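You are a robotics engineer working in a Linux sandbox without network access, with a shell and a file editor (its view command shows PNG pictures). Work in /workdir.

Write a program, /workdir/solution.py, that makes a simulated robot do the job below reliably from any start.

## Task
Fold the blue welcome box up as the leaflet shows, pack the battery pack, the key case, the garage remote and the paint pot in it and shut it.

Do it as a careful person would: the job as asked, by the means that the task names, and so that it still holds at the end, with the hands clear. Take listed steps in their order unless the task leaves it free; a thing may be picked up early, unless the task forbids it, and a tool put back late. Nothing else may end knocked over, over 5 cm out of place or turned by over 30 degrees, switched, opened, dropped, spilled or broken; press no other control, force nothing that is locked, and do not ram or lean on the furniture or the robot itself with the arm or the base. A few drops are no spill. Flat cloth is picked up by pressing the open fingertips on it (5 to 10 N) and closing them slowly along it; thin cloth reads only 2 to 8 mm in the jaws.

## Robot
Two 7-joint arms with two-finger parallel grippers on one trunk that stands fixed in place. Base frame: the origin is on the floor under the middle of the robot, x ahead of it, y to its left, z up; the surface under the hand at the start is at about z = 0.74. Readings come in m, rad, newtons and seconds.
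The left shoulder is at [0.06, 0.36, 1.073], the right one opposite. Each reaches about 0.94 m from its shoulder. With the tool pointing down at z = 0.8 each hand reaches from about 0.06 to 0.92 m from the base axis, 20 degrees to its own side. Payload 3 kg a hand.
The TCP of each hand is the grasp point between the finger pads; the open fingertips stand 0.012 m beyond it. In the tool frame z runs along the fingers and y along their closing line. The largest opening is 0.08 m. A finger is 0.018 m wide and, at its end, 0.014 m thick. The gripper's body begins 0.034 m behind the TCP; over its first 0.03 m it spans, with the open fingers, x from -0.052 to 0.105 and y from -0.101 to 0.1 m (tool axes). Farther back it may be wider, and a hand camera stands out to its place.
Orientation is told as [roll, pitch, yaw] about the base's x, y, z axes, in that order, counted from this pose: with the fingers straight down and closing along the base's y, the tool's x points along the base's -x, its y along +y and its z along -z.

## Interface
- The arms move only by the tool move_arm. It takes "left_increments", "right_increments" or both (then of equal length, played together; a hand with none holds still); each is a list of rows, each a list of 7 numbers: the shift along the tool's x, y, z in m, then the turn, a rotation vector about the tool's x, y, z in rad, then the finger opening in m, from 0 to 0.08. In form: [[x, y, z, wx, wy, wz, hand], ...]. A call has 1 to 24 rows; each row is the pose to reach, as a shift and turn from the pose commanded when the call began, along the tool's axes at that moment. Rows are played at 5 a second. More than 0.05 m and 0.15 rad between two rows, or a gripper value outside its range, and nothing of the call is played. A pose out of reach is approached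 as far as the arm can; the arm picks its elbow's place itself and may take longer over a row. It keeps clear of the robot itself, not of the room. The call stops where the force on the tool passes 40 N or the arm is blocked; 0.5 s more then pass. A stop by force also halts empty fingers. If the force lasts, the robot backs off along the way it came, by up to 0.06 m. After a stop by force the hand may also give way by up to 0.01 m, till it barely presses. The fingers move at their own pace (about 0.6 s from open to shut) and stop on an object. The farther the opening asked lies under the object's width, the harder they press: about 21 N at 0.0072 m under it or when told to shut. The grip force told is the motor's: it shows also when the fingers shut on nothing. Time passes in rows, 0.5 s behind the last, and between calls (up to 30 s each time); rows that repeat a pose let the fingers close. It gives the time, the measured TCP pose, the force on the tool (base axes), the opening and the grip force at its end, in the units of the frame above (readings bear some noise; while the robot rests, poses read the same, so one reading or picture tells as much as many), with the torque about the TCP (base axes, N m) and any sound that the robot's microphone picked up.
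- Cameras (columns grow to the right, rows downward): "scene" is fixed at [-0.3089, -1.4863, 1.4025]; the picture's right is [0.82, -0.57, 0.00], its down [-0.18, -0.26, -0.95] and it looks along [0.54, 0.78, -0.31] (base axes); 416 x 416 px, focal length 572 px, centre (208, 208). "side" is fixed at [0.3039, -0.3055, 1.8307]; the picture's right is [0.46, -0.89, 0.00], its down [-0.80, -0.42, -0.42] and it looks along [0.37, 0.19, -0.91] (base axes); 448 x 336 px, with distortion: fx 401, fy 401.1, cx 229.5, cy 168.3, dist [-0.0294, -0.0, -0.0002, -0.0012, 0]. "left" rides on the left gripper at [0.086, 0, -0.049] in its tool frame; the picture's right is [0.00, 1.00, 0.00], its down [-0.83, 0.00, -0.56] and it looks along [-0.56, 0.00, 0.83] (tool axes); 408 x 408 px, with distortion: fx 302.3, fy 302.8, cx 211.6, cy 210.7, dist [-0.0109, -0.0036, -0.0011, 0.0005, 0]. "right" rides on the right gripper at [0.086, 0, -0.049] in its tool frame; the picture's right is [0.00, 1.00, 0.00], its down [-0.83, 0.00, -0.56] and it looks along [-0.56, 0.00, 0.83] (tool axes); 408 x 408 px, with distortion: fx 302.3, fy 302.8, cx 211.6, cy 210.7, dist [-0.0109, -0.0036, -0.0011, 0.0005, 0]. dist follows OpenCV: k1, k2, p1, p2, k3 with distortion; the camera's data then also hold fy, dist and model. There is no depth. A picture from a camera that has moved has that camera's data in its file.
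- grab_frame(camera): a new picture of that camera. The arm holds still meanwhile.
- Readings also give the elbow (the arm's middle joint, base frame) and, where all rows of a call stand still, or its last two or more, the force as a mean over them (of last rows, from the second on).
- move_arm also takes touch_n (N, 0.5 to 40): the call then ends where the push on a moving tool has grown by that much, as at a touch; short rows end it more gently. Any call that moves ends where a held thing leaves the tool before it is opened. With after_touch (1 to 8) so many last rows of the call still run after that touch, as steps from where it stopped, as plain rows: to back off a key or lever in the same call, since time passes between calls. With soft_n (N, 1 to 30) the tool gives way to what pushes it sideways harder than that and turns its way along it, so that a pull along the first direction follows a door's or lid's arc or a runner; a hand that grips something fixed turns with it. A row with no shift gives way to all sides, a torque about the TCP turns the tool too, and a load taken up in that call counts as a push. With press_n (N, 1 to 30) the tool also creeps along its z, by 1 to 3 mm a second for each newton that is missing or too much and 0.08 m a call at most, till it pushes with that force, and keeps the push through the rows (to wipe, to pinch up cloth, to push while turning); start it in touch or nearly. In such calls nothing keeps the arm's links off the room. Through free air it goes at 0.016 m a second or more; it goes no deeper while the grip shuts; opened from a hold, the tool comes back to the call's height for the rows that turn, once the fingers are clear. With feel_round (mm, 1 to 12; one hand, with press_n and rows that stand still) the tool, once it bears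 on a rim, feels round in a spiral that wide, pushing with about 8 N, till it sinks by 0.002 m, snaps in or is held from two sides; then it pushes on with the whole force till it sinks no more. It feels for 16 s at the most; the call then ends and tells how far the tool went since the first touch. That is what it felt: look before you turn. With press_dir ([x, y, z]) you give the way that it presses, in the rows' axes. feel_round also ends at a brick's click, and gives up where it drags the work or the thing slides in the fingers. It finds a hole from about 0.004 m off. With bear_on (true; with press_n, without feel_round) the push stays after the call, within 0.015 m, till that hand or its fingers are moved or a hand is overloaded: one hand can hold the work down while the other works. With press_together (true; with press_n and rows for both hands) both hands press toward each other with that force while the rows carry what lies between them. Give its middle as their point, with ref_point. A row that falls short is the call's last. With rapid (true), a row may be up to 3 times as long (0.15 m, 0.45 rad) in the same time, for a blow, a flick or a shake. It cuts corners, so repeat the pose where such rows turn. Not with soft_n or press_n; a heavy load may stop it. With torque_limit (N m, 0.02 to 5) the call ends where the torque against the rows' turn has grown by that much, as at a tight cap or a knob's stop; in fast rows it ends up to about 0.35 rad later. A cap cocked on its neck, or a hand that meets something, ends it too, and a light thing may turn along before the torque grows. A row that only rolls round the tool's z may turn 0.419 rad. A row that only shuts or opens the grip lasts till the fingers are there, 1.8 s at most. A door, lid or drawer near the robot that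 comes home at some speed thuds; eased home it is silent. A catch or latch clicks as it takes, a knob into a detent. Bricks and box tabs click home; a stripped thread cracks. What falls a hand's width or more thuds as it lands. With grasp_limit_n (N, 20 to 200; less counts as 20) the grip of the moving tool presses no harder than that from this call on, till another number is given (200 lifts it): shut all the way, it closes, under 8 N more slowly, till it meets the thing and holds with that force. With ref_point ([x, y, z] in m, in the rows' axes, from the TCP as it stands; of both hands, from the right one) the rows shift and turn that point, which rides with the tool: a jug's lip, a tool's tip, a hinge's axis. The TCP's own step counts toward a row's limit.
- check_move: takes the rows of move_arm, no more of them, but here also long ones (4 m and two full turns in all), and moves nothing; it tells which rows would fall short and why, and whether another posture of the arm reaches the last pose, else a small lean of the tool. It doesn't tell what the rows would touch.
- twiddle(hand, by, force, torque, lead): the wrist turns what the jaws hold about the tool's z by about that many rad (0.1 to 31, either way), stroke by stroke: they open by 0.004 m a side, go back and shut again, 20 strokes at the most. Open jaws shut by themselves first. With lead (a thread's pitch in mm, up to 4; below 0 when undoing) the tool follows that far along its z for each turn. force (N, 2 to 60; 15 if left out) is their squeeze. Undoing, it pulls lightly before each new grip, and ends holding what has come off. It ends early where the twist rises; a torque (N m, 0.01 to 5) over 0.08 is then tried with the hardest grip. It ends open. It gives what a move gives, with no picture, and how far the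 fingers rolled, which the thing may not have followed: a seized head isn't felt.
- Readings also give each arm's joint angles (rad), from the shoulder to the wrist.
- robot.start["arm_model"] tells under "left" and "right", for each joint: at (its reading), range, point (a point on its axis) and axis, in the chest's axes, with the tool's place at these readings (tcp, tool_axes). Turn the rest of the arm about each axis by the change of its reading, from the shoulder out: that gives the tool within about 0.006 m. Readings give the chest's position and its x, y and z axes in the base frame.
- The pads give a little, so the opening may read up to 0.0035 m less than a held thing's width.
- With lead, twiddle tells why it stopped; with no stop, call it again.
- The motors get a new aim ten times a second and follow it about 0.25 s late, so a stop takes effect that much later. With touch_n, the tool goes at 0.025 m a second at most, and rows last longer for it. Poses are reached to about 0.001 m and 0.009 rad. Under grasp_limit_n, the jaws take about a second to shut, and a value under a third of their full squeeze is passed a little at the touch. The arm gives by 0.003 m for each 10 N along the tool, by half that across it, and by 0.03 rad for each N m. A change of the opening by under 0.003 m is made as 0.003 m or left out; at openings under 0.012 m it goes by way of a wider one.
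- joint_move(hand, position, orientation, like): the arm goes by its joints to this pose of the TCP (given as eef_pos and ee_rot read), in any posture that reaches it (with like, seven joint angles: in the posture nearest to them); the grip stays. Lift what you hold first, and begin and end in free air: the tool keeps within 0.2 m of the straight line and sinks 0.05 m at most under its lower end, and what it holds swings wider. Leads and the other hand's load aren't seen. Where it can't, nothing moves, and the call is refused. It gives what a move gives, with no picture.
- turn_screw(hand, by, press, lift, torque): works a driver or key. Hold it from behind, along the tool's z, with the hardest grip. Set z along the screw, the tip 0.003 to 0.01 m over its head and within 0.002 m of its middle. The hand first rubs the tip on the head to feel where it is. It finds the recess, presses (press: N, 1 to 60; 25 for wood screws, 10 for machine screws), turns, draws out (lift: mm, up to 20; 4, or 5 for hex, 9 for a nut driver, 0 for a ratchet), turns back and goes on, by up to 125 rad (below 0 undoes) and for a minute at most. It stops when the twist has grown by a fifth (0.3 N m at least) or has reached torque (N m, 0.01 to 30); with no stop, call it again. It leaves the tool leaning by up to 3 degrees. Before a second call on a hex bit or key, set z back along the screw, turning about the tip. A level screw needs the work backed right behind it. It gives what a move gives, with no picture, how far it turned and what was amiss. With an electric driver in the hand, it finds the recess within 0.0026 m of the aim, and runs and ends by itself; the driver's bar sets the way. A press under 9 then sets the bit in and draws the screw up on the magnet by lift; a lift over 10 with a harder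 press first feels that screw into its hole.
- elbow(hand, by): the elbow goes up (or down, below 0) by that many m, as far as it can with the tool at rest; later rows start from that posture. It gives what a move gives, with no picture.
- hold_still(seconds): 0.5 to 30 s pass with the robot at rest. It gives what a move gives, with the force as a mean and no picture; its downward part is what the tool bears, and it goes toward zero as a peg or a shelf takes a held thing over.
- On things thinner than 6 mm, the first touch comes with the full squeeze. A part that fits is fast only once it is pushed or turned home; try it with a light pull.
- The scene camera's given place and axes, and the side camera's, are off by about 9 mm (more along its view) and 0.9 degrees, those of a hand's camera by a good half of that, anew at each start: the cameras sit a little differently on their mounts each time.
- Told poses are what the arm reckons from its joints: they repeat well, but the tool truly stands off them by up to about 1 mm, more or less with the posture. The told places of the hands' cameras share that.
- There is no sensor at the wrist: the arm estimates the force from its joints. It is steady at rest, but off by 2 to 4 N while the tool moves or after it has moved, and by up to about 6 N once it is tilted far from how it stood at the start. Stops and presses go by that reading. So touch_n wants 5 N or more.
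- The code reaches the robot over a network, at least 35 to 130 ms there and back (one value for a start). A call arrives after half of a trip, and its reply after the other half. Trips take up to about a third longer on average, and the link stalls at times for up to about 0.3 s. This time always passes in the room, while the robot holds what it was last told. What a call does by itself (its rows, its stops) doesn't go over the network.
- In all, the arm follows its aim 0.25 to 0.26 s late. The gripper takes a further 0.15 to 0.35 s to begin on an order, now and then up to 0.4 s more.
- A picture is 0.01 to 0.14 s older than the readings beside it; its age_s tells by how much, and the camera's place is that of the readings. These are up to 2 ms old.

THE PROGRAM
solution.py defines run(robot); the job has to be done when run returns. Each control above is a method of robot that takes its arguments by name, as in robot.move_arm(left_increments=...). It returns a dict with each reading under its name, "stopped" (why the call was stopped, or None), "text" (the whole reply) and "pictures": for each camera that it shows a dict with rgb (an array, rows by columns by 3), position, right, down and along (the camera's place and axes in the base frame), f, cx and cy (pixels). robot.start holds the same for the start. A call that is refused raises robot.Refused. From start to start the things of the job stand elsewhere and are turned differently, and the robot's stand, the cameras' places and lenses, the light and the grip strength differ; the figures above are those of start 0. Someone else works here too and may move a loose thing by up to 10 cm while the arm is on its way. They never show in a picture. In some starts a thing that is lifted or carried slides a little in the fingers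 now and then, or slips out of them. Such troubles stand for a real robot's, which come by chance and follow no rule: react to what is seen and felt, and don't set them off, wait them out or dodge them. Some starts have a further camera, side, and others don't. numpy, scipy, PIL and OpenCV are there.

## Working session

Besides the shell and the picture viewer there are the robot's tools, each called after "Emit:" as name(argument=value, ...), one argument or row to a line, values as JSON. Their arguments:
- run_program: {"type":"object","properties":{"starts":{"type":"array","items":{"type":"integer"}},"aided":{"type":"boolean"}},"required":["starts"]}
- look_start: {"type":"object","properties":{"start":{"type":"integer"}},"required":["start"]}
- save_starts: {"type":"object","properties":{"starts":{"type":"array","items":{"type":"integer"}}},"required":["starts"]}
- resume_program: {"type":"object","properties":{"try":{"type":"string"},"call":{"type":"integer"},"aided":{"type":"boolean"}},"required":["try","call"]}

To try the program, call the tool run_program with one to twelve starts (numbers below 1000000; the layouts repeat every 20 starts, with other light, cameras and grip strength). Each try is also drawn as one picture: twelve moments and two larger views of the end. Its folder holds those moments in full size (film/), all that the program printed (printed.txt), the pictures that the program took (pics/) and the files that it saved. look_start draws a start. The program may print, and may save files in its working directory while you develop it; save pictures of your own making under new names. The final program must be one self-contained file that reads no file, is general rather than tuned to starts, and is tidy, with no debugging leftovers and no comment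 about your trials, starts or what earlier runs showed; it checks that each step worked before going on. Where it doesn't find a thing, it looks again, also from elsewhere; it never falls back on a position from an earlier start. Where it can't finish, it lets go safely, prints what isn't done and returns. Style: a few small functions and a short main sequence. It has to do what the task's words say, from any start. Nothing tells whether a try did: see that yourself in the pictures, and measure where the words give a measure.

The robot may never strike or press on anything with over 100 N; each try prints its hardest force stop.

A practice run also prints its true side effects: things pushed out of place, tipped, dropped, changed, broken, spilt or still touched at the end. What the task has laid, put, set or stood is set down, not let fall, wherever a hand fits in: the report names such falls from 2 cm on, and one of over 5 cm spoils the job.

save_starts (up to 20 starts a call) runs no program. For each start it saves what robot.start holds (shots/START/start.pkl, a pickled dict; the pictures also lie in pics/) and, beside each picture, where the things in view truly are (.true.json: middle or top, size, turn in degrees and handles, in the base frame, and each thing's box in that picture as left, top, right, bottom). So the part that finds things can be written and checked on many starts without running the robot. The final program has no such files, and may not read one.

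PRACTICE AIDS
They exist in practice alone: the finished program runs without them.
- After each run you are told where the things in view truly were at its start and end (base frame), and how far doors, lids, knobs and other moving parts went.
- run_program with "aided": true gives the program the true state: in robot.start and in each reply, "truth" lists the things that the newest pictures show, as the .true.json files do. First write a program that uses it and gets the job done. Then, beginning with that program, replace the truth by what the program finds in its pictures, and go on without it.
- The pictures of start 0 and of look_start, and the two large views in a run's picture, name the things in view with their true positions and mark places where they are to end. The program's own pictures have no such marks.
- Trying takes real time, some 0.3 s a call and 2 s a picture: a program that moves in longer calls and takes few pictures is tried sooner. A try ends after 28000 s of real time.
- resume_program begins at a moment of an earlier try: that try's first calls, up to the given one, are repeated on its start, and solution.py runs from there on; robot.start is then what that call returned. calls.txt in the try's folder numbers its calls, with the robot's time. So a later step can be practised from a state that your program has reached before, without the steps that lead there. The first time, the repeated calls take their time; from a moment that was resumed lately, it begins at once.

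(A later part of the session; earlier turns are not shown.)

```bash
cd /workdir && for r in 007 008 009; do echo "== $r"; cat runs/${r}_start*/log.txt 2>/dev/null| tail -22 | cut -c1-170; done; head -12 runs/010_start8/log.txt | cut -c1-170; head -24 runs/039_start8/log.txt | cut -c1-170
```

```text
== 007
edge t93.0 cmd [145.8 -30.   -0.5] d [ 0.5 -0.   1.2] F [ 2.9 -0.9  0.9] g0.0 lbe=86.8 rbe=86.7 rfe=1 | box [0.511, -0.054, 0.742] yaw 5 tilt 0
   up t94.2 cmd [145.3 -30.    7.5] d [ 0.3 -0.1  0.1] F [ 4.6 -1.1 -0.5] g0.0 bw=2.9 lbe=86.7 rbe=86.7 rfe=1 rs=1.3 | box [0.51, -0.055, 0.746] yaw 5 tilt 3
edge t96.5 cmd [145.8 -30.    0.4] d [-0.   0.7  0.9] F [ 2.1 -0.9  0.2] g0.0 lbe=86.7 rbe=86.6 rfe=0.9 rs=1.3 | box [0.51, -0.055, 0.742] yaw 5 tilt 0
   up t97.7 cmd [145.3 -30.    8.4] d [0.1 0.6 0.2] F [ 2.2 -0.3  0. ] g0.0 bw=3.4 lbe=86.7 rbe=86.6 rfe=0.9 rs=1.5 | box [0.51, -0.055, 0.747] yaw 4 tilt 3
edge t100.0 cmd [145.8 -30.    1. ] d [-0.1  1.1  0.3] F [-0.  -0.1  1.4] g0.0 lbe=86.6 rbe=86.6 rfe=0.8 rs=1.3 | box [0.51, -0.055, 0.742] yaw 4 tilt 0
   up t101.1 cmd [145.3 -30.    9. ] d [-0.1  0.5  0.4] F [3.7 1.3 0.4] g0.0 bw=3.6 lbe=86.6 rbe=86.6 rfe=0.7 rs=1.7 | box [0.51, -0.055, 0.748] yaw 4 tilt 4
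edge t103.4 cmd [145.8 -30.    1.6] d [-0.5  1.1  0.3] F [ 1.2 -0.   1.5] g0.0 lbe=86.6 rbe=86.6 rfe=0.6 rs=1.3 | box [0.51, -0.055, 0.742] yaw 4 tilt 0
   up t104.6 cmd [145.3 -30.    9.6] d [-0.3  0.7  0.3] F [ 3.1 -1.2  0.6] g0.0 bw=3.6 lbe=86.6 rbe=86.6 rfe=0.6 rs=1.6 | box [0.51, -0.055, 0.748] yaw 4 tilt 4
edge t106.9 cmd [145.8 -30.    2.2] d [-0.6  1.   0.9] F [1.4 0.3 0.4] g0.0 lbe=86.6 rbe=86.5 rfe=0.6 rs=1.3 | box [0.51, -0.055, 0.742] yaw 4 tilt 0
   up t108.0 cmd [145.3 -30.   10.2] d [-0.1  0.9  0. ] F [ 2.8 -0.1  0.6] g0.0 bw=3.4 lbe=86.6 rbe=86.5 rfe=0.6 rs=1.8 | box [0.51, -0.055, 0.747] yaw 4 tilt 3
edge t110.4 cmd [143.8 -30.   -0.5] d [1.1 0.2 1.2] F [ 3.9 -0.3  0.7] g0.0 lbe=86.6 rbe=86.5 rfe=0.5 rs=1.3 | box [0.51, -0.055, 0.742] yaw 4 tilt 0
   up t111.5 cmd [143.3 -30.    7.5] d [0.9 0.1 0.2] F [ 5.1 -1.8 -0.5] g0.0 bw=3.2 lbe=86.6 rbe=86.5 rfe=0.5 rs=1.9 | box [0.509, -0.056, 0.747] yaw 4 tilt 3
edge t113.8 cmd [143.8 -30.    0.4] d [0.7 1.2 0.8] F [2.8 0.9 0.5] g0.0 lbe=86.5 rbe=86.5 rs=1.2 | box [0.509, -0.056, 0.742] yaw 4 tilt 0
   up t115.0 cmd [143.3 -30.    8.4] d [0.5 0.7 0.3] F [ 2.6  1.3 -1.1] g0.0 bw=3.6 lbe=86.5 rbe=86.5 rs=2 | box [0.509, -0.056, 0.748] yaw 4 tilt 4
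edge t117.3 cmd [143.8 -30.    1. ] d [0.  0.5 0.7] F [ 0.9 -0.3  1. ] g0.0 lbe=86.5 rbe=86.5 rs=0.8 | box [0.509, -0.056, 0.742] yaw 4 tilt 0
   up t118.5 cmd [143.3 -30.    9. ] d [0.4 0.6 0.3] F [ 3.6  1.  -1. ] g0.0 bw=3.2 lbe=86.5 rbe=86.5 rs=2.2 | box [0.509, -0.056, 0.747] yaw 4 tilt 3
edge t120.8 cmd [143.8 -30.    1.6] d [-0.1  1.1  0.7] F [ 1.6  0.3 -0.6] g0.0 lbe=86.5 rbe=86.5 rs=1.2 | box [0.509, -0.056, 0.742] yaw 4 tilt 0
   up t121.9 cmd [143.3 -30.    9.6] d [-0.   0.7 -0.1] F [ 3.1 -2.  -1.4] g0.0 bw=3.3 lbe=86.5 rbe=86.5 rs=2.1 | box [0.508, -0.056, 0.747] yaw 4 tilt 3
edge t124.2 cmd [143.8 -30.    2.2] d [-0.5  0.7  0.8] F [ 2.5 -1.8  0.9] g0.0 lbe=86.5 rbe=86.5 rs=1.2 | box [0.508, -0.056, 0.742] yaw 4 tilt 0
   up t125.4 cmd [143.3 -30.   10.2] d [0.1 1.  0.1] F [ 2.6 -2.1 -1.3] g0.0 bw=3.4 lbe=86.5 rbe=86.5 rs=2.1 | box [0.508, -0.056, 0.747] yaw 4 tilt 3
edge t127.7 cmd [147.3 -30.    0.6] d [-0.9  0.6  0.8] F [-0.4 -1.4 -1.2] g0.0 lbe=86.5 rbe=86.5 rs=1.2 | box [0.508, -0.056, 0.741] yaw 4 tilt 0
   up t128.8 cmd [146.8 -30.    8.6] d [-1.   0.7  0.6] F [-0.5 -1.8 -1.3] g0.0 lbe=86.5 rbe=86.5 rs=1.2 | box [0.508, -0.056, 0.741] yaw 4 tilt 0
== 008
pedal 90 t117.1 cmd [-0.  93.1 45. ] d [ 0.4 -0.7  3.5] F [ 2.3 -0.6  7.2] g79.7 lbe=92 lfe=90.7 ls=84.2 rbe=89.2 rfe=94.8 rs=87 wt=0.7 | box [0.515, -0.057, 0.741] yaw 6
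held t118.0 cmd [-0.  93.1 37.5] d [ 1.9 -1.6  8.4] F [ 2.8  0.7 18.1] g78.0 lbe=93.4 lfe=90.7 ls=87.4 rbe=90 rfe=94.8 rs=87.4 wt=0.7 | box [0.515, -0.057, 0.741] yaw 6 t
f off t118.8 cmd [-0.  93.1 37.5] d [ 2.4 -1.8  8.6] F [ 3.  -0.9 17.2] g78.5 lbe=93.7 lfe=90.7 ls=87.9 rbe=90.2 rfe=93.6 rs=86.4 wt=0.7 | box [0.515, -0.057, 0.741] yaw 
edge t124.8 cmd [  -0.  -209.8    0.8] d [-0.6 -3.7  0.1] F [ -0.9 -11.1   1. ] g0.0 lbe=94.5 lfe=90.7 ls=88.1 rbe=90.8 rfe=93.6 rs=86.3 wt=0.7 | box [0.514, -0.057, 0.74
arc 90 t128.9 cmd [   0.  -166.1   46.4] d [-0.2 -0.3 -0.3] F [-1.5 -2.2  0.5] g0.0 lbe=133.7 lfe=90.5 ls=91.5 rbe=126.4 rfe=93.4 rs=89 | box [0.512, -0.027, 0.741] yaw 6
arc 100 t129.9 cmd [   0.  -158.3   46. ] d [-0.4 -0.1  0.1] F [-1.5 -1.4  0.7] g0.0 lbe=133.8 lfe=90.5 ls=91.5 rbe=126.4 rfe=93.4 rs=89 | box [0.512, -0.027, 0.741] yaw 
free t131.2 cmd [  -0.  -157.2   71.9] d [-0.8 -0.1 -0.7] F [-0.9 -1.5 -0.1] g0.0 lbe=133.8 lfe=90.5 ls=91.7 rbe=126.4 rfe=93.4 rs=89 | box [0.512, -0.027, 0.741] yaw 6 t
behind t133.6 cmd [   0.  -223.3   21.2] d [-0.8 -0.7 -0.2] F [-0.8  0.5  1.1] g31.9 lbe=134 lfe=90.5 ls=91.5 rbe=126.6 rfe=93.4 rs=89 | box [0.512, -0.027, 0.741] yaw 6 
raise 0.22 t135.3 cmd [   0.  -188.3   51.4] d [-0.9 -0.5 -0.1] F [-0.9 -1.2  0.9] g31.9 lbe=134 lfe=90.5 ls=91.5 rbe=126.6 rfe=93.4 rs=89 | box [0.512, -0.027, 0.741] ya
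raise 0.48 t137.1 cmd [   0.  -153.4   69.7] d [-0.8 -0.3 -0.7] F [-1.  -0.8  0. ] g31.9 lbe=134 lfe=90.5 ls=91.4 rbe=126.6 rfe=93.4 rs=88.9 | box [0.512, -0.027, 0.741] 
raise 0.74 t138.8 cmd [  -0.  -119.    69.8] d [-0.4 -0.1  0. ] F [-2.2 -1.5 -0.7] g31.9 lbe=134 lfe=90.5 ls=91.4 rbe=126.6 rfe=93.4 rs=88.9 | box [0.512, -0.027, 0.741] 
raise 1.00 t140.6 cmd [ -0.  -91.1  54.2] d [-0.3 -0.1 -0.7] F [-2.2 -1.5  0.4] g31.9 lbe=134 lfe=90.5 ls=91.4 rbe=126.6 rfe=93.4 rs=88.9 | box [0.512, -0.027, 0.741] yaw
down t141.8 cmd [ -0. -93.  40.] d [0.  0.  0.2] F [-2.  -2.   0.7] g31.9 lbe=134 lfe=90.5 ls=91.4 rbe=126.6 rfe=93.4 rs=88.9 | box [0.512, -0.027, 0.741] yaw 6 tilt 0
down t142.9 cmd [ -0. -93.  30.] d [-0.6 -0.   0.2] F [-0.7 -1.8  2.1] g31.9 lbe=134 lfe=90.5 ls=91.3 rbe=126.6 rfe=93.4 rs=88.9 | box [0.512, -0.027, 0.741] yaw 6 tilt 0
down t143.9 cmd [ -0. -93.  24.] d [-0.5 -0.3 -0.4] F [-0.4 -0.7  2.5] g31.9 lbe=134 lfe=90.5 ls=91.3 rbe=126.6 rfe=93.4 rs=88.9 | box [0.512, -0.027, 0.741] yaw 6 tilt 0
pinch t145.7 cmd [ -0. -93.  24.] d [-0.6 -0.2 -0.3] F [-0.5 -0.8  2.5] g22.1 lbe=134 lfe=90.5 ls=91.3 rbe=126.6 rfe=93.4 rs=88.9 | box [0.512, -0.027, 0.741] yaw 6 tilt 
pinch t147.5 cmd [ -0. -93.  24.] d [-0.7 -0.2 -0.3] F [-0.4 -0.7  2.5] g13.9 lbe=134 lfe=90.5 ls=91.3 rbe=126.6 rfe=93.4 rs=88.9 | box [0.512, -0.027, 0.741] yaw 6 tilt 
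pinch t149.2 cmd [ -0. -93.  24.] d [-0.8 -0.2 -0.2] F [-0.4 -0.7  2.5] g10.1 lbe=134.1 lfe=90.5 ls=91.3 rbe=126.7 rfe=93.4 rs=88.9 | box [0.512, -0.027, 0.741] yaw 6 til
pinch t151.8 cmd [ -0. -93.  24.] d [-0.5 -0.3  0. ] F [-0.7 -0.6  1.9] g6.0 lbe=134.1 lfe=90.5 ls=91.3 rbe=126.7 rfe=93.4 rs=88.8 | box [0.512, -0.027, 0.741] yaw 6 tilt
open t153.6 cmd [ -0. -93.  24.] d [-0.6 -0.3  0.1] F [-0.7 -0.6  1.9] g25.0 lbe=134.1 lfe=90.5 ls=91.3 rbe=126.7 rfe=93.4 rs=88.8 | box [0.512, -0.027, 0.741] yaw 6 tilt
off t154.6 cmd [ -0. -93.  80.] d [-0.9 -0.7 -0.9] F [-0.9 -1.  -1.4] g25.0 lbe=134.1 lfe=90.5 ls=91.2 rbe=126.7 rfe=93.4 rs=88.8 | box [0.512, -0.027, 0.741] yaw 6 tilt 
off t155.5 cmd [-0.  93.1 80. ] d [-0.7  0.1 -0.2] F [ 0.6 -0.7 -0.7] g79.9 lbe=91.6 lfe=90.5 ls=53 rbe=89.7 rfe=93.4 rs=50.8 | box [0.512, -0.027, 0.741] yaw 6 tilt 0
== 009
pose 0.5153 -0.0580 5.73
edge t134.5 cmd [   0.  -210.8    0.8] d [0.4 0.2 0.4] F [-0.9 -0.6  1.7] g0.0 lbe=91.1 lfe=90.4 ls=85.9 rbe=84.6 rfe=92.9 rs=49.9 wt=0.7 | box [0.516, -0.058, 0.741] yaw
curl 6 t136.1 cmd [  -0.  -209.    18.5] d [-0.3  1.   0.4] F [-0.8  0.3  0.5] g0.0 fw=1 lbe=91 lfe=90.4 ls=85.9 rbe=84.6 rfe=92.9 rs=49.9 wt=0.7 | box [0.516, -0.058, 0.
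curl 15 t137.4 cmd [   0.  -200.1   43.3] d [ 0.   0.4 -0. ] F [-1.9 -0.4 -0.1] g0.0 fw=1 lbe=91 lfe=90.4 ls=85.9 rbe=84.6 rfe=92.9 rs=49.9 wt=0.7 | box [0.516, -0.058, 0
curl 27 t138.8 cmd [   0.  -178.    69.9] d [0.4 0.3 0.9] F [-2.5 -1.4 -1. ] g0.0 fw=1 lbe=91 lfe=90.4 ls=85.9 rbe=84.6 rfe=92.9 rs=49.9 wt=0.7 | box [0.516, -0.058, 0.74
curl 36 t139.9 cmd [  -0.  -156.2   82.6] d [-0.3  0.6  0.8] F [-2.2 -1.2  1.3] g0.0 fw=1 lbe=91 lfe=90.4 ls=85.9 rbe=84.6 rfe=92.9 rs=49.9 wt=0.7 | box [0.516, -0.058, 0
back t141.7 cmd [   0.  -214.4   35.4] d [-0.1  0.4  1. ] F [-1.8 -1.9  0.8] g0.0 fw=1 lbe=91 lfe=90.4 ls=85.9 rbe=84.6 rfe=92.9 rs=49.8 wt=0.7 | box [0.516, -0.058, 0.74
behind t144.3 cmd [  -0.  -237.    14.2] d [-0.6  1.   0.6] F [-0.7 -1.5  1.4] g31.9 fw=1 lbe=91 lfe=90.4 ls=85.9 rbe=84.6 rs=49.8 wt=0.7 | box [0.516, -0.058, 0.741] yaw
raise 27 t146.1 cmd [   0.  -196.8   55.6] d [0.5 0.3 0.4] F [-0.4 -1.7 -0.1] g31.9 fw=1 lbe=91 lfe=90.4 ls=85.9 rbe=84.6 rfe=92.9 rs=49.8 wt=0.7 | box [0.516, -0.059, 0.
raise 48 t147.8 cmd [   0.  -152.8   76.2] d [0.1 1.2 0.6] F [-0.1 -1.   0.7] g31.9 fw=1 lbe=91 lfe=90.4 ls=85.9 rbe=84.6 rfe=92.9 rs=49.8 wt=0.6 | box [0.516, -0.059, 0.
raise 69 t149.6 cmd [   0.  -116.2   74.1] d [0.1 1.1 0.7] F [-0.1 -1.4 -0.6] g31.9 fw=1 lbe=91 lfe=90.4 ls=85.9 rbe=84.6 rfe=92.9 rs=49.8 wt=0.6 | box [0.516, -0.059, 0.
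raise 90 t151.4 cmd [ -0.  -88.5  55.6] d [0.3 0.7 0.8] F [-0.4 -2.   0.9] g31.9 fw=1 lbe=91 lfe=90.4 ls=85.9 rbe=84.6 rfe=92.9 rs=49.8 wt=0.6 | box [0.516, -0.059, 0.741
down t152.6 cmd [  0. -88.  45.] d [-0.   0.8  0.7] F [-2.6 -1.6  2.2] g31.9 fw=1 lbe=91 lfe=90.4 ls=85.9 rbe=84.6 rfe=92.9 rs=49.8 wt=0.6 | box [0.516, -0.059, 0.741] ya
down t153.7 cmd [ -0. -90.  35.] d [-0.4  0.7  0.4] F [-2.5 -0.1  1.9] g31.9 fw=1 lbe=91 lfe=90.4 ls=85.9 rbe=84.6 rfe=92.9 rs=49.8 wt=0.6 | box [0.516, -0.059, 0.741] ya
down t154.9 cmd [ -0. -93.  24.] d [0.1 0.9 1. ] F [-2.2 -0.6  0.7] g31.9 fw=1 lbe=91 lfe=90.4 ls=85.9 rbe=84.6 rfe=92.9 rs=49.8 wt=0.6 | box [0.516, -0.059, 0.741] yaw 6
pinch t156.7 cmd [ -0. -93.  24.] d [-0.1  0.9  1.3] F [-2.2 -0.6  0.7] g22.1 fw=1 lbe=91 lfe=90.4 ls=85.9 rbe=84.6 rfe=92.9 rs=49.8 wt=0.6 | box [0.516, -0.059, 0.741] y
pinch t158.4 cmd [ -0. -93.  24.] d [-0.4  1.   0.5] F [-1.8 -0.3  0.8] g13.9 fw=1 lbe=91 lfe=90.4 ls=85.9 rbe=84.6 rfe=92.9 rs=49.8 wt=0.6 | box [0.516, -0.059, 0.741] y
pinch t160.0 cmd [ -0. -93.  24.] d [0.1 0.7 0.9] F [-2.2 -0.6  0.5] g10.1 fw=1 lbe=91 lfe=90.4 ls=85.9 rbe=84.6 rfe=92.9 rs=49.8 wt=0.6 | box [0.516, -0.059, 0.741] yaw 
pinch t162.6 cmd [ -0. -93.  24.] d [-0.4  0.9  1.3] F [-2.3 -0.7  0.5] g6.0 fw=1 lbe=91 lfe=90.4 ls=85.9 rbe=84.6 rfe=92.9 rs=49.8 wt=0.6 | box [0.516, -0.059, 0.741] ya
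open t164.4 cmd [ -0. -93.  24.] d [-0.2  0.9  1.2] F [-2.6 -0.6  0. ] g25.0 fw=1 lbe=91 lfe=90.4 ls=85.9 rbe=84.6 rfe=92.9 rs=49.8 wt=0.6 | box [0.516, -0.059, 0.741] ya
off t165.3 cmd [ -0. -93.  80.] d [-0.7  0.3  0.7] F [-1.5 -1.4 -0.1] g25.0 fw=1 lbe=90.9 lfe=90.4 ls=85.9 rbe=84.6 rfe=92.9 rs=49.8 wt=0.6 | box [0.516, -0.059, 0.741] y
off t166.5 cmd [-0.3 76.8 80. ] d [-0.8  0.3 -0.5] F [ 0.4 -0.9 -1.1] g79.9 fw=0.9 lbe=88.2 lfe=90.4 ls=51.4 rbe=84.4 rfe=92.9 rs=49.8 wt=0.6 | box [0.516, -0.059, 0.741]
pose 0.5148 -0.0572 5.64
f on both t121 0,-93,42 d -0.2,1.2,6.8 F -9,-2,16 g79.0 lbe=93.9 lfe=91.2 ls=88.7 rbe=90.3 rfe=94.6 rs=86.6 | box [0.515, -0.057, 0.741] 6 0
b off t122 -0,93,70 d -0.4,-0.2,-0.6 F 1,1,-1 g79.9 lbe=91.1 rbe=89.1 | box [0.516, -0.057, 0.741] 6 0
b t126 0,86,-7 d -0.4,-0.4,10.3 F -6,5,23 g13.9 rbe=89.8
f off t128 0,86,-7 d 0.0,-0.7,10.3 F -6,5,24 g13.9 ls=87.4 rfe=93.6
pose 0.5167 -0.0579 5.71
edge t134 -0,-207,1 d 0.6,-2.8,0.6 F -0,-8,2 g0.0 | box [0.517, -0.058, 0.741] 6 0
curl 6 t136 0,-205,18 d 0.8,-2.4,0.7 F -1,-7,1 g0.0 fw=5.9 iw=4.5 wt=5.1
curl 15 t137 -0,-196,43 d 1.1,-1.9,0.7 F -0,-6,0 g0.0 fw=14.4 iw=11.1 wt=12.3
curl 27 t138 0,-174,70 d 1.0,-2.0,1.7 F -1,-9,2 g0.0 fw=31.1 iw=14.1 wt=17.5
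curl 36 t140 -0,-152,83 d 0.7,-1.1,1.8 F -1,-6,3 g0.0 fw=40.4 wt=28.9
back t141 -0,-210,35 d 0.7,0.9,-0.2 F -1,-2,0 g0.0 fw=14.3 iw=0.2 wt=9.6
== #123 t175 fold the walls floor 0.4,-1.0 elbows 0.00,0.00 j6 0.00,0.00
  #124 hover L[22,25,85 d0.4,0.7,0.4 F0,1,-0 g80] lbe=89 lfe=90 rbe=89 rfe=90 @542.6,-79.7,3.3
  #126 press L[22,25,-8 d0.6,-0.0,10.6 F-5,6,24 g80]
  #129 raise_side R[-23,-93,47 d3.2,0.4,5.8 F2,-1,13 g79] ls=80 @544.7,-81.3,3.7
  #130 raise_side R[-23,-93,44 d4.1,0.4,7.8 F4,-1,17 g79] ls=82
  #131 raise_sides R[-70,-93,52 d0.4,0.0,-0.1 F-1,-2,1 g80] ls=41
 FIT #136 True 543.2,-79.3,3.6 err -1.1,1.7,-0.2 255/260 241/251 ls=42 lfe=86(90) lbe=88 rfe=87(90) rbe=88
  #139 press L[-22,25,-8 d0.7,-0.3,11.4 F-5,8,23 g80]
  #142 raise_side R[23,-93,47 d0.4,0.7,5.3 F-4,-0,12 g80] rs=80 @545.4,-82.4,3.6
  #143 raise_side R[23,-93,44 d0.7,1.1,7.4 F-8,-0,17 g79] rs=81
  #144 lift L[-22,25,85 d0.2,0.3,0.2 F0,0,1 g80] rfe=91 rs=82
 FIT #147 True 545.8,-80.7,3.7 err 0.1,1.8,0.1 221/231 ls=43(41) lfe=86(90) lbe=88 rs=88(83) rfe=87(91) rbe=88(89)
  #148 hover L[-42,93,85 d0.3,0.4,0.1 F0,1,0 g80] rs=84
  #150 raise_sides L[-0,93,38 d0.8,-0.7,8.8 F-4,4,18 g78] lbe=91 ls=84 rbe=92
  #151 lift R[20,-92,70 d-0.1,0.3,0.6 F-1,-0,-1 g80] rfe=90
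  #152 hover R[0,-93,69 d0.2,-0.2,0.2 F0,-1,1 g80] rs=83
  #153 reach R[0,-93,54 d0.3,0.6,0.2 F-1,-1,1 g80] rbe=92
  #154 raise_sides R[0,-93,41 d1.1,0.3,7.6 F-8,-1,20 g79] ls=86
  #155 lift L[-0,93,85 d0.1,1.3,-0.3 F1,0,1 g80] lbe=89 rbe=89
  #156 hover L[0,86,85 d-0.6,-0.2,-0.4 F-0,1,0 g14] ls=87
  #157 reach L[0,86,8 d-0.3,0.4,-0.3 F1,-0,0 g14] @546.2,-82.3,3.8
  #158 press L[0,86,-7 d0.6,-1.6,10.7 F-6,5,22 g14] rbe=92
  #161 reach R[0,-170,169 d-0.1,-0.6,-0.0 F-2,0,1 g80] @547.0,-82.6,3.9
 FIT #162 True 545.7,-80.9,3.6 err -1.4,1.8,-0.2 170/176 ls=89(86) lfe=86(90) lbe=88(90) rs=86(84) rfe=87(90) rbe=88(93)
```

View /workdir/runs/039_start8/fit162.jpg

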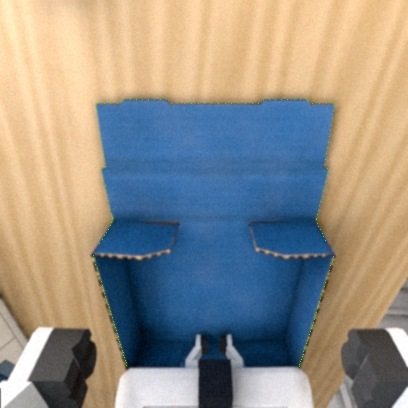

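```bash
cd /workdir && sed -n 1,55p runs/037_start8/log.txt | cut -c1-170; cat src/c_vision.py
```

```text
== #0 t0 find the blank floor 0.0,0.0 elbows 0.00,0.00 j6 0.00,0.00
  #7 hover R[-30,-90,170 d-0.1,0.9,0.4 F-1,-1,2 g80] L[-30,250,170 d0.4,-0.2,0.0 F0,0,0 g80] @510.5,-53.2,5.1
== #14 t13 make room floor 0.0,0.0 elbows 0.37,0.37 j6 0.61,0.64
  #19 lower R[71,-271,28 d0.4,0.5,0.5 F-3,-1,1 g80]
  #20 lower R[71,-271,6 d0.3,0.4,-0.2 F-2,-1,0 g80]
  #21 pick_up R[71,-271,6 d0.2,0.4,0.1 F-1,-1,-0 g44]
  #22 pick_up R[71,-271,75 d-0.4,0.0,-0.2 F-1,0,-1 g44]
  #24 set_down R[119,-342,18 d0.2,-0.2,0.3 F-2,0,1 g44]
  #25 set_down R[119,-342,6 d0.1,-0.2,0.0 F-2,0,2 g44]
  #26 set_down R[119,-342,6 d0.1,-0.1,0.0 F-3,0,1 g53]
 FIT #31 True 509.7,-51.7,5.0 err -0.8,1.5,-0.1 277/279 240/250
== #31 t32 fold the near front ear floor 0.0,0.0 elbows 0.37,0.38 j6 0.62,0.37
  #34 press L[-68,70,-5 d1.1,0.3,8.2 F-5,6,21 g80]
  #37 press R[-116,-130,-1 d-0.2,-0.0,3.4 F-2,-4,10 g0]
  #41 feel_edge R[-112,-169,0 d0.1,-0.4,-0.1 F-2,0,1 g0]
  #42 feel_edge R[-112,-167,0 d-0.2,-0.0,0.3 F-3,-0,0 g0]
  #43 feel_edge R[-112,-160,0 d0.1,-3.5,0.5 F-3,-9,0 g0]
  #45 fold_over R[-112,-46,13 d0.3,-0.2,0.3 F-2,-1,2 g0] lfe=123 lfe=169
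  #46 fold_over R[-112,-98,63 d0.0,0.1,0.2 F-1,0,0 g0] lfe=90
 FIT #51 True 509.8,-52.0,4.9 err -0.8,1.4,-0.1 274/283 239/245 lfe=86(90)
== #51 t62 slide the blank floor 0.2,-0.6 elbows 0.34,0.34 j6 0.31,0.06
  #54 slide_blank R[-116,-93,24 d0.3,-0.2,0.3 F-1,-2,-1 g3] @510.8,-51.9,5.0
  #55 slide_blank R[-116,-93,24 d-0.5,-0.1,0.5 F-0,-1,-0 g3] @540.2,-79.6,3.2
  #56 slide_blank R[-116,-93,24 d-0.4,-0.4,0.5 F-1,-1,-0 g40]
 FIT #61 True 539.3,-78.4,3.1 err -0.9,1.5,-0.1 284/286 262/267 lfe=86(90)
== #61 t77 fold the far front ear floor 0.2,-0.6 elbows 0.34,0.34 j6 0.65,0.15
  #64 press L[68,70,-5 d1.4,-0.5,8.1 F-3,2,16 g80] @540.8,-80.5,3.2
  #67 press R[116,-130,-2 d0.1,0.5,3.6 F-5,-2,9 g0]
  #71 feel_edge R[112,-169,-0 d0.1,-0.3,-0.1 F-1,-0,1 g0]
  #72 feel_edge R[112,-167,-0 d0.5,-0.1,0.4 F-2,-1,1 g0]
  #73 feel_edge R[112,-160,-0 d0.4,-2.9,-0.2 F-1,-6,1 g0]
  #75 fold_over R[112,-46,13 d0.1,-0.3,0.5 F-1,-1,3 g0] rfe=124 rfe=169
  #76 fold_over R[112,-98,63 d-0.1,0.5,-0.3 F-2,-1,-0 g0] rfe=90
 FIT #81 True 540.5,-78.8,3.2 err -0.8,1.5,-0.1 281/293 247/256 lfe=86(90) rfe=87(90)
== #81 t109 fold the near back ear floor 0.3,-1.0 elbows 0.33,0.35 j6 0.60,0.51
  #84 press R[-33,-137,-6 d0.4,-0.2,8.2 F-9,-2,22 g80]
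  #87 press L[-116,130,-1 d0.5,0.1,3.8 F-4,4,10 g0]
  #91 feel_edge L[-132,163,1 d0.4,0.2,0.2 F1,1,1 g0]
  #92 feel_edge L[-132,161,1 d0.7,-0.1,0.5 F1,1,-0 g0]
  #93 feel_edge L[-132,154,1 d0.5,1.3,0.1 F0,4,0 g0]
  #94 feel_edge L[-132,153,1 d0.4,2.1,0.1 F1,6,1 g0]
  #96 fold_over L[-132,53,13 d1.3,0.5,0.2 F1,0,1 g0] lbe=121 lbe=169
  #97 fold_over L[-132,98,58 d0.4,0.2,-0.5 F0,-1,1 g0] lbe=90 @541.7,-80.2,3.4
 FIT #102 True 540.6,-78.4,3.3 err -0.8,1.6,-0.1 284/301 234/250 lfe=86(90) lbe=88 rfe=87(90)
== #102 t142 fold the far back ear floor 0.1,-0.8 elbows 0.33,0.35 j6 0.18,0.28
  #105 press R[33,-137,-6 d-0.0,0.2,7.8 F-7,-3,19 g80]
  #108 press L[116,130,-1 d-0.1,0.2,4.3 F-2,2,8 g0]
  #112 feel_edge L[132,163,1 d0.3,-0.3,-0.5 F1,1,-0 g0]
  #113 feel_edge L[132,161,1 d0.1,0.6,0.0 F1,-0,-0 g0]
  #114 feel_edge L[132,154,1 d0.6,2.0,0.3 F0,5,3 g0]
  #115 feel_edge L[132,153,1 d0.9,2.9,0.3 F1,6,3 g0] @542.6,-79.8,3.3
  #117 fold_over L[132,53,13 d-0.1,0.1,0.1 F0,-0,0 g0] rbe=119 rbe=169
  #118 fold_over L[132,98,58 d-0.1,0.2,-0.8 F1,-1,1 g0] rbe=90
 FIT #123 True 541.6,-78.1,3.1 err -1.1,1.7,-0.2 291/301 223/252 lfe=86(90) lbe=89 rfe=87(90) rbe=89
== #123 t175 fold the walls floor 0.4,-1.0 elbows 0.33,0.36 j6 0.60,0.40


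# ---------------------------------------------------------------- seeing

CELL = 2.0  # of maps of the table
MAP_ORIGIN = vec(0, -900)
MAP = MAP_ORIGIN + CELL * np.stack(np.meshgrid(np.arange(550), np.arange(900)), axis=-1)
THINGS = {  # length, width, height
    "battery pack": (60, 53, 17),
    "key case": (70, 45, 18),
    "garage remote": (66, 34, 16),
    "paint pot": (42, 42, 20),
}


def at_height(points, z):
    return np.insert(np.asarray(points, float), 2, z, axis=-1)


def grown(mask, size):
    return cv2.dilate(mask.astype(np.uint8), np.ones((size, size))) > 0


def distance_to(mask):
    return np.clip(cv2.distanceTransform((~mask).astype(np.uint8), cv2.DIST_L2, 0) - 0.5, 0, 999)


def lookup(image, pixels):
    return map_coordinates(image, np.moveaxis(pixels, -1, 0)[::-1], order=1, mode="nearest")


def on_map(chart, points):
    return lookup(np.float32(chart), (points[..., :2] - MAP_ORIGIN) / CELL)


def drawn(shapes, size=MAP.shape[:2], origin=MAP_ORIGIN):
    """A map of the convex hulls of the given sets of points."""
    image = np.zeros(size, np.uint8)
    for points in shapes:
        cv2.fillConvexPoly(image, cv2.convexHull(np.int32((points[:, :2] - origin) / CELL * 16)), 1, shift=4)
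    return image > 0


class View:
    """A picture of a hand's camera, with its pixels sorted into card, table and the rest."""

    def __init__(self, picture, mount):
        self.picture, self.mount = picture, mount
        red, green, blue = cv2.split(cv2.GaussianBlur(np.float32(picture["rgb"]), (0, 0), 0.7) + 6)
        cool, redness = np.log(blue / np.sqrt(red * green)), np.log(red / green)
        woody = (cool > -0.6) & (cool < -0.2) & (green > 60)
        tone, light = (np.median(cool[woody]), np.median(green[woody])) if woody.any() else (-0.35, 150)
        warm = (cool < tone + ramp(green, (225, 0.15), (260, 0.25))) & (green > 0.4 * light)
        self.yellow = (cool < tone - 0.5) & (redness < 0.4) & (green > 0.25 * light)
        self.red = (redness > 0.4) & (red > 0.6 * light)
        wood = warm & ~self.yellow & ~self.red
        self.card = (blue > red) & grown((cool > tone + 0.75) & (redness < -0.3), 5)
        self.table = ~self.card & (wood | grown(wood, 5) & grown(self.card, 7))
        self.off_edge = distance_to(self.card) - distance_to(self.table)

    def camera(self):
        axes = np.array([self.picture[key] for key in ("right", "down", "along")]).T
        place = 1000 * np.array(self.picture["position"]) - TABLE * Z + axes @ self.mount[:3]
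        return place, axes @ rot(self.mount[3:], 1)

    def project(self, points):
        (place, axes), data = self.camera(), self.picture
        x, y, z = np.moveaxis((points - place) @ axes, -1, 0)
        x, y = np.clip([x, y] / np.maximum(z, 1), -1, 1)
        k1, k2, p1, p2, k3 = data.get("dist", np.zeros(5))
        r2 = x * x + y * y
        scale = 1 + r2 * (k1 + r2 * (k2 + r2 * k3)) + 2 * p1 * y + 2 * p2 * x
        return np.stack([data["cx"] + data["f"] * (x * scale + p2 * r2),
                         data["cy"] + data.get("fy", data["f"]) * (y * scale + p1 * r2)], axis=-1)

    def mapped(self, image, z=0, grid=MAP):
        """The image as it would look from straight above if all in it lay at height z."""
        return cv2.remap(np.float32(image), np.float32(self.project(at_height(grid, z))), None, cv2.INTER_LINEAR)

    def votes(self):
        return self.mapped(1.0 * self.card - self.table)

    def shadows(self, box, points=CORNERS):
        """The places on the table that the points of each panel hide."""
        eye = self.camera()[0]
        return [(eye + (p - eye) * eye[2] / np.maximum(eye[2] - p[:, 2:], 10))[:, :2] for p in box.folded(points)]

    def outline(self, box):
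        """Which edge points should show against the table, and by how many pixels they miss."""
        pixels, flat = self.project(np.vstack(box.folded(EDGES))), np.vstack(self.shadows(box, EDGES))
        known = np.pad((self.card | self.table)[2:-2, 2:-2], 2)
        shown = lookup(distance_to(~known), pixels) > 2
        for shadow in self.shadows(box):
            shown &= (at_height(flat, 1) @ ConvexHull(shadow).equations.T).max(axis=1) > -0.1
        beside = grown(~grown(drawn(self.shadows(box)), 3), 7)
        shown &= on_map(beside, flat) > 0
        return np.flatnonzero(shown), np.abs(lookup(self.off_edge, pixels[shown]))


def search_box(box, views):
    """Finds the box roughly, anywhere on the table."""
    votes = np.pad(np.clip(sum(view.votes() for view in views), -1, 1)[::2, ::2], 100)
    matches = []
    for yaw in range(0, 360, 3):
        shape = drawn(box.moved(vec(0, 0, yaw)).folded(), (402, 402), vec(-400, -400))[::2, ::2]
        template = np.float32(2.0 * shape - grown(shape, 15))
        _, score, _, cell = cv2.minMaxLoc(cv2.matchTemplate(votes, template, cv2.TM_CCORR))
        matches.append((score, *(MAP_ORIGIN + 2 * CELL * np.array(cell)), yaw))
    _, x, y, yaw = max(matches)
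    box.place = vec(x, y, (yaw + 90) % 180 - 90)
    box.lid_side *= -1 if 90 <= yaw < 270 else 1


def search_angle(box, views, name, choices):
    """Sets a crease to the choice that suits the pictures best, or else what was expected of it."""
    expected, votes, scores = box.angles[name], [view.votes() for view in views], []
    for box.angles[name] in choices:
        agreement = sum(vote[drawn(view.shadows(box))].sum() for view, vote in zip(views, votes))
        scores.append(agreement - 0.5 * abs(box.angles[name] - expected))
    box.angles[name] = float(choices[np.argmax(scores)])


def fit_box(box, views, creases=(), mounts=()):
    """Fits the box's place, the named creases and the given camera mounts to the card's outline."""
    prior = np.r_[box.place, [box.angles[name] for name in creases], np.zeros(6 * len(mounts))]
    spread = np.r_[50, 50, 20, [3] * len(creases), [5, 5, 5, 0.4, 0.4, 0.4] * len(mounts)]
    values = np.concatenate([prior[:3 + len(creases)], *mounts])

    def misses(values, chosen):
        box.place = values[:3].copy()
        box.angles.update(zip(creases, values[3:]))
        for mount, new in zip(mounts, values[3 + len(creases):].reshape(-1, 6)):
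            mount[:] = new
        points = np.vstack(box.folded(EDGES))
        off = [lookup(view.off_edge, view.project(points[some])) for view, some in zip(views, chosen)]
        return np.concatenate([*off, (values - prior) / spread])

    for gate in (25, 12, 5, 2.5, 2):
        chosen = [some[miss < gate] for some, miss in (view.outline(box) for view in views)]
        values = least_squares(misses, values, loss="soft_l1", f_scale=gate / 3, max_nfev=12, args=[chosen]).x
        misses(values, chosen)
    return [view.outline(box)[1] < 1.5 for view in views]


def name_of(yellow, red, length, width):
    if yellow > 0.3:
        return "battery pack"
    if length < 56:
        return "paint pot"
    return "garage remote" if red > 0.015 or width < 39 else "key case"


def find_things(views):
    """name: (middle, direction of the long side) of the things that lie clear in one of the pictures."""
    sightings = []
    for view in views:
        eye = view.camera()[0]
        grid = eye[:2] + np.stack(np.meshgrid(*2 * [np.arange(-550, 550)]), axis=-1)
        ground, yellow, red = cv2.split(view.mapped(np.dstack([view.table | view.card, view.yellow, view.red]), 11, grid))
        solid = cv2.morphologyEx(np.uint8(ground < 0.5), cv2.MORPH_OPEN, np.ones((3, 3)))
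        for contour in cv2.findContours(solid, cv2.RETR_LIST, cv2.CHAIN_APPROX_SIMPLE)[0]:
            if 900 < -cv2.contourArea(contour, oriented=True) < 6000:
                middle, sides, turn = cv2.minAreaRect(contour)
                slant = (grid[0, 0] + middle - eye[:2]) / eye[2]
                sides = np.array(sides) - 15 * np.abs(slant @ rot(Z, turn)[:2, :2])
                blob = cv2.fillPoly(np.zeros_like(solid), [contour], 1) > 0
                name = name_of(yellow[blob].mean(), red[blob].mean(), sides.max(), sides.min())
                misfit = np.abs(np.sort(sides)[::-1] - THINGS[name][:2]).max()
                if misfit < 12:
                    doubt = misfit + 10 * np.linalg.norm(slant)
                    sightings.append((doubt, name, grid[0, 0] + middle, turn + 90 * np.argmax(sides)))
    return {name: (middle, turn) for _, name, middle, turn in sorted(sightings, key=lambda seen: -seen[0])}


def largest(mask):
    labels = cv2.connectedComponents(np.uint8(mask))[1]
    return mask & (labels == np.bincount(labels[mask], minlength=1).argmax())


def map_table(box, views):
    """Two maps: how far a place is inside the table's edge, and how far from the leaflet and the walls."""
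    wood, blank = sum(view.mapped(view.table) for view in views) > 0.5, grown(drawn(box.folded()), 9)
    patch = wood & largest(grown(~grown(~wood, 9), 9) | blank)
    if patch.sum() < 10000:
        raise Failure("the table is not to be seen")
    top = drawn([MAP[patch]])
    leaflet = np.maximum.accumulate(largest(~grown(~top, 15) & ~grown(wood | blank, 5)), axis=1)
    free = np.maximum.accumulate(grown(top, 25)[:, ::-1], axis=1)[:, ::-1] & ~grown(leaflet, 5)
    return [CELL * (distance_to(~mask) - distance_to(mask)) for mask in (top, free)]
```

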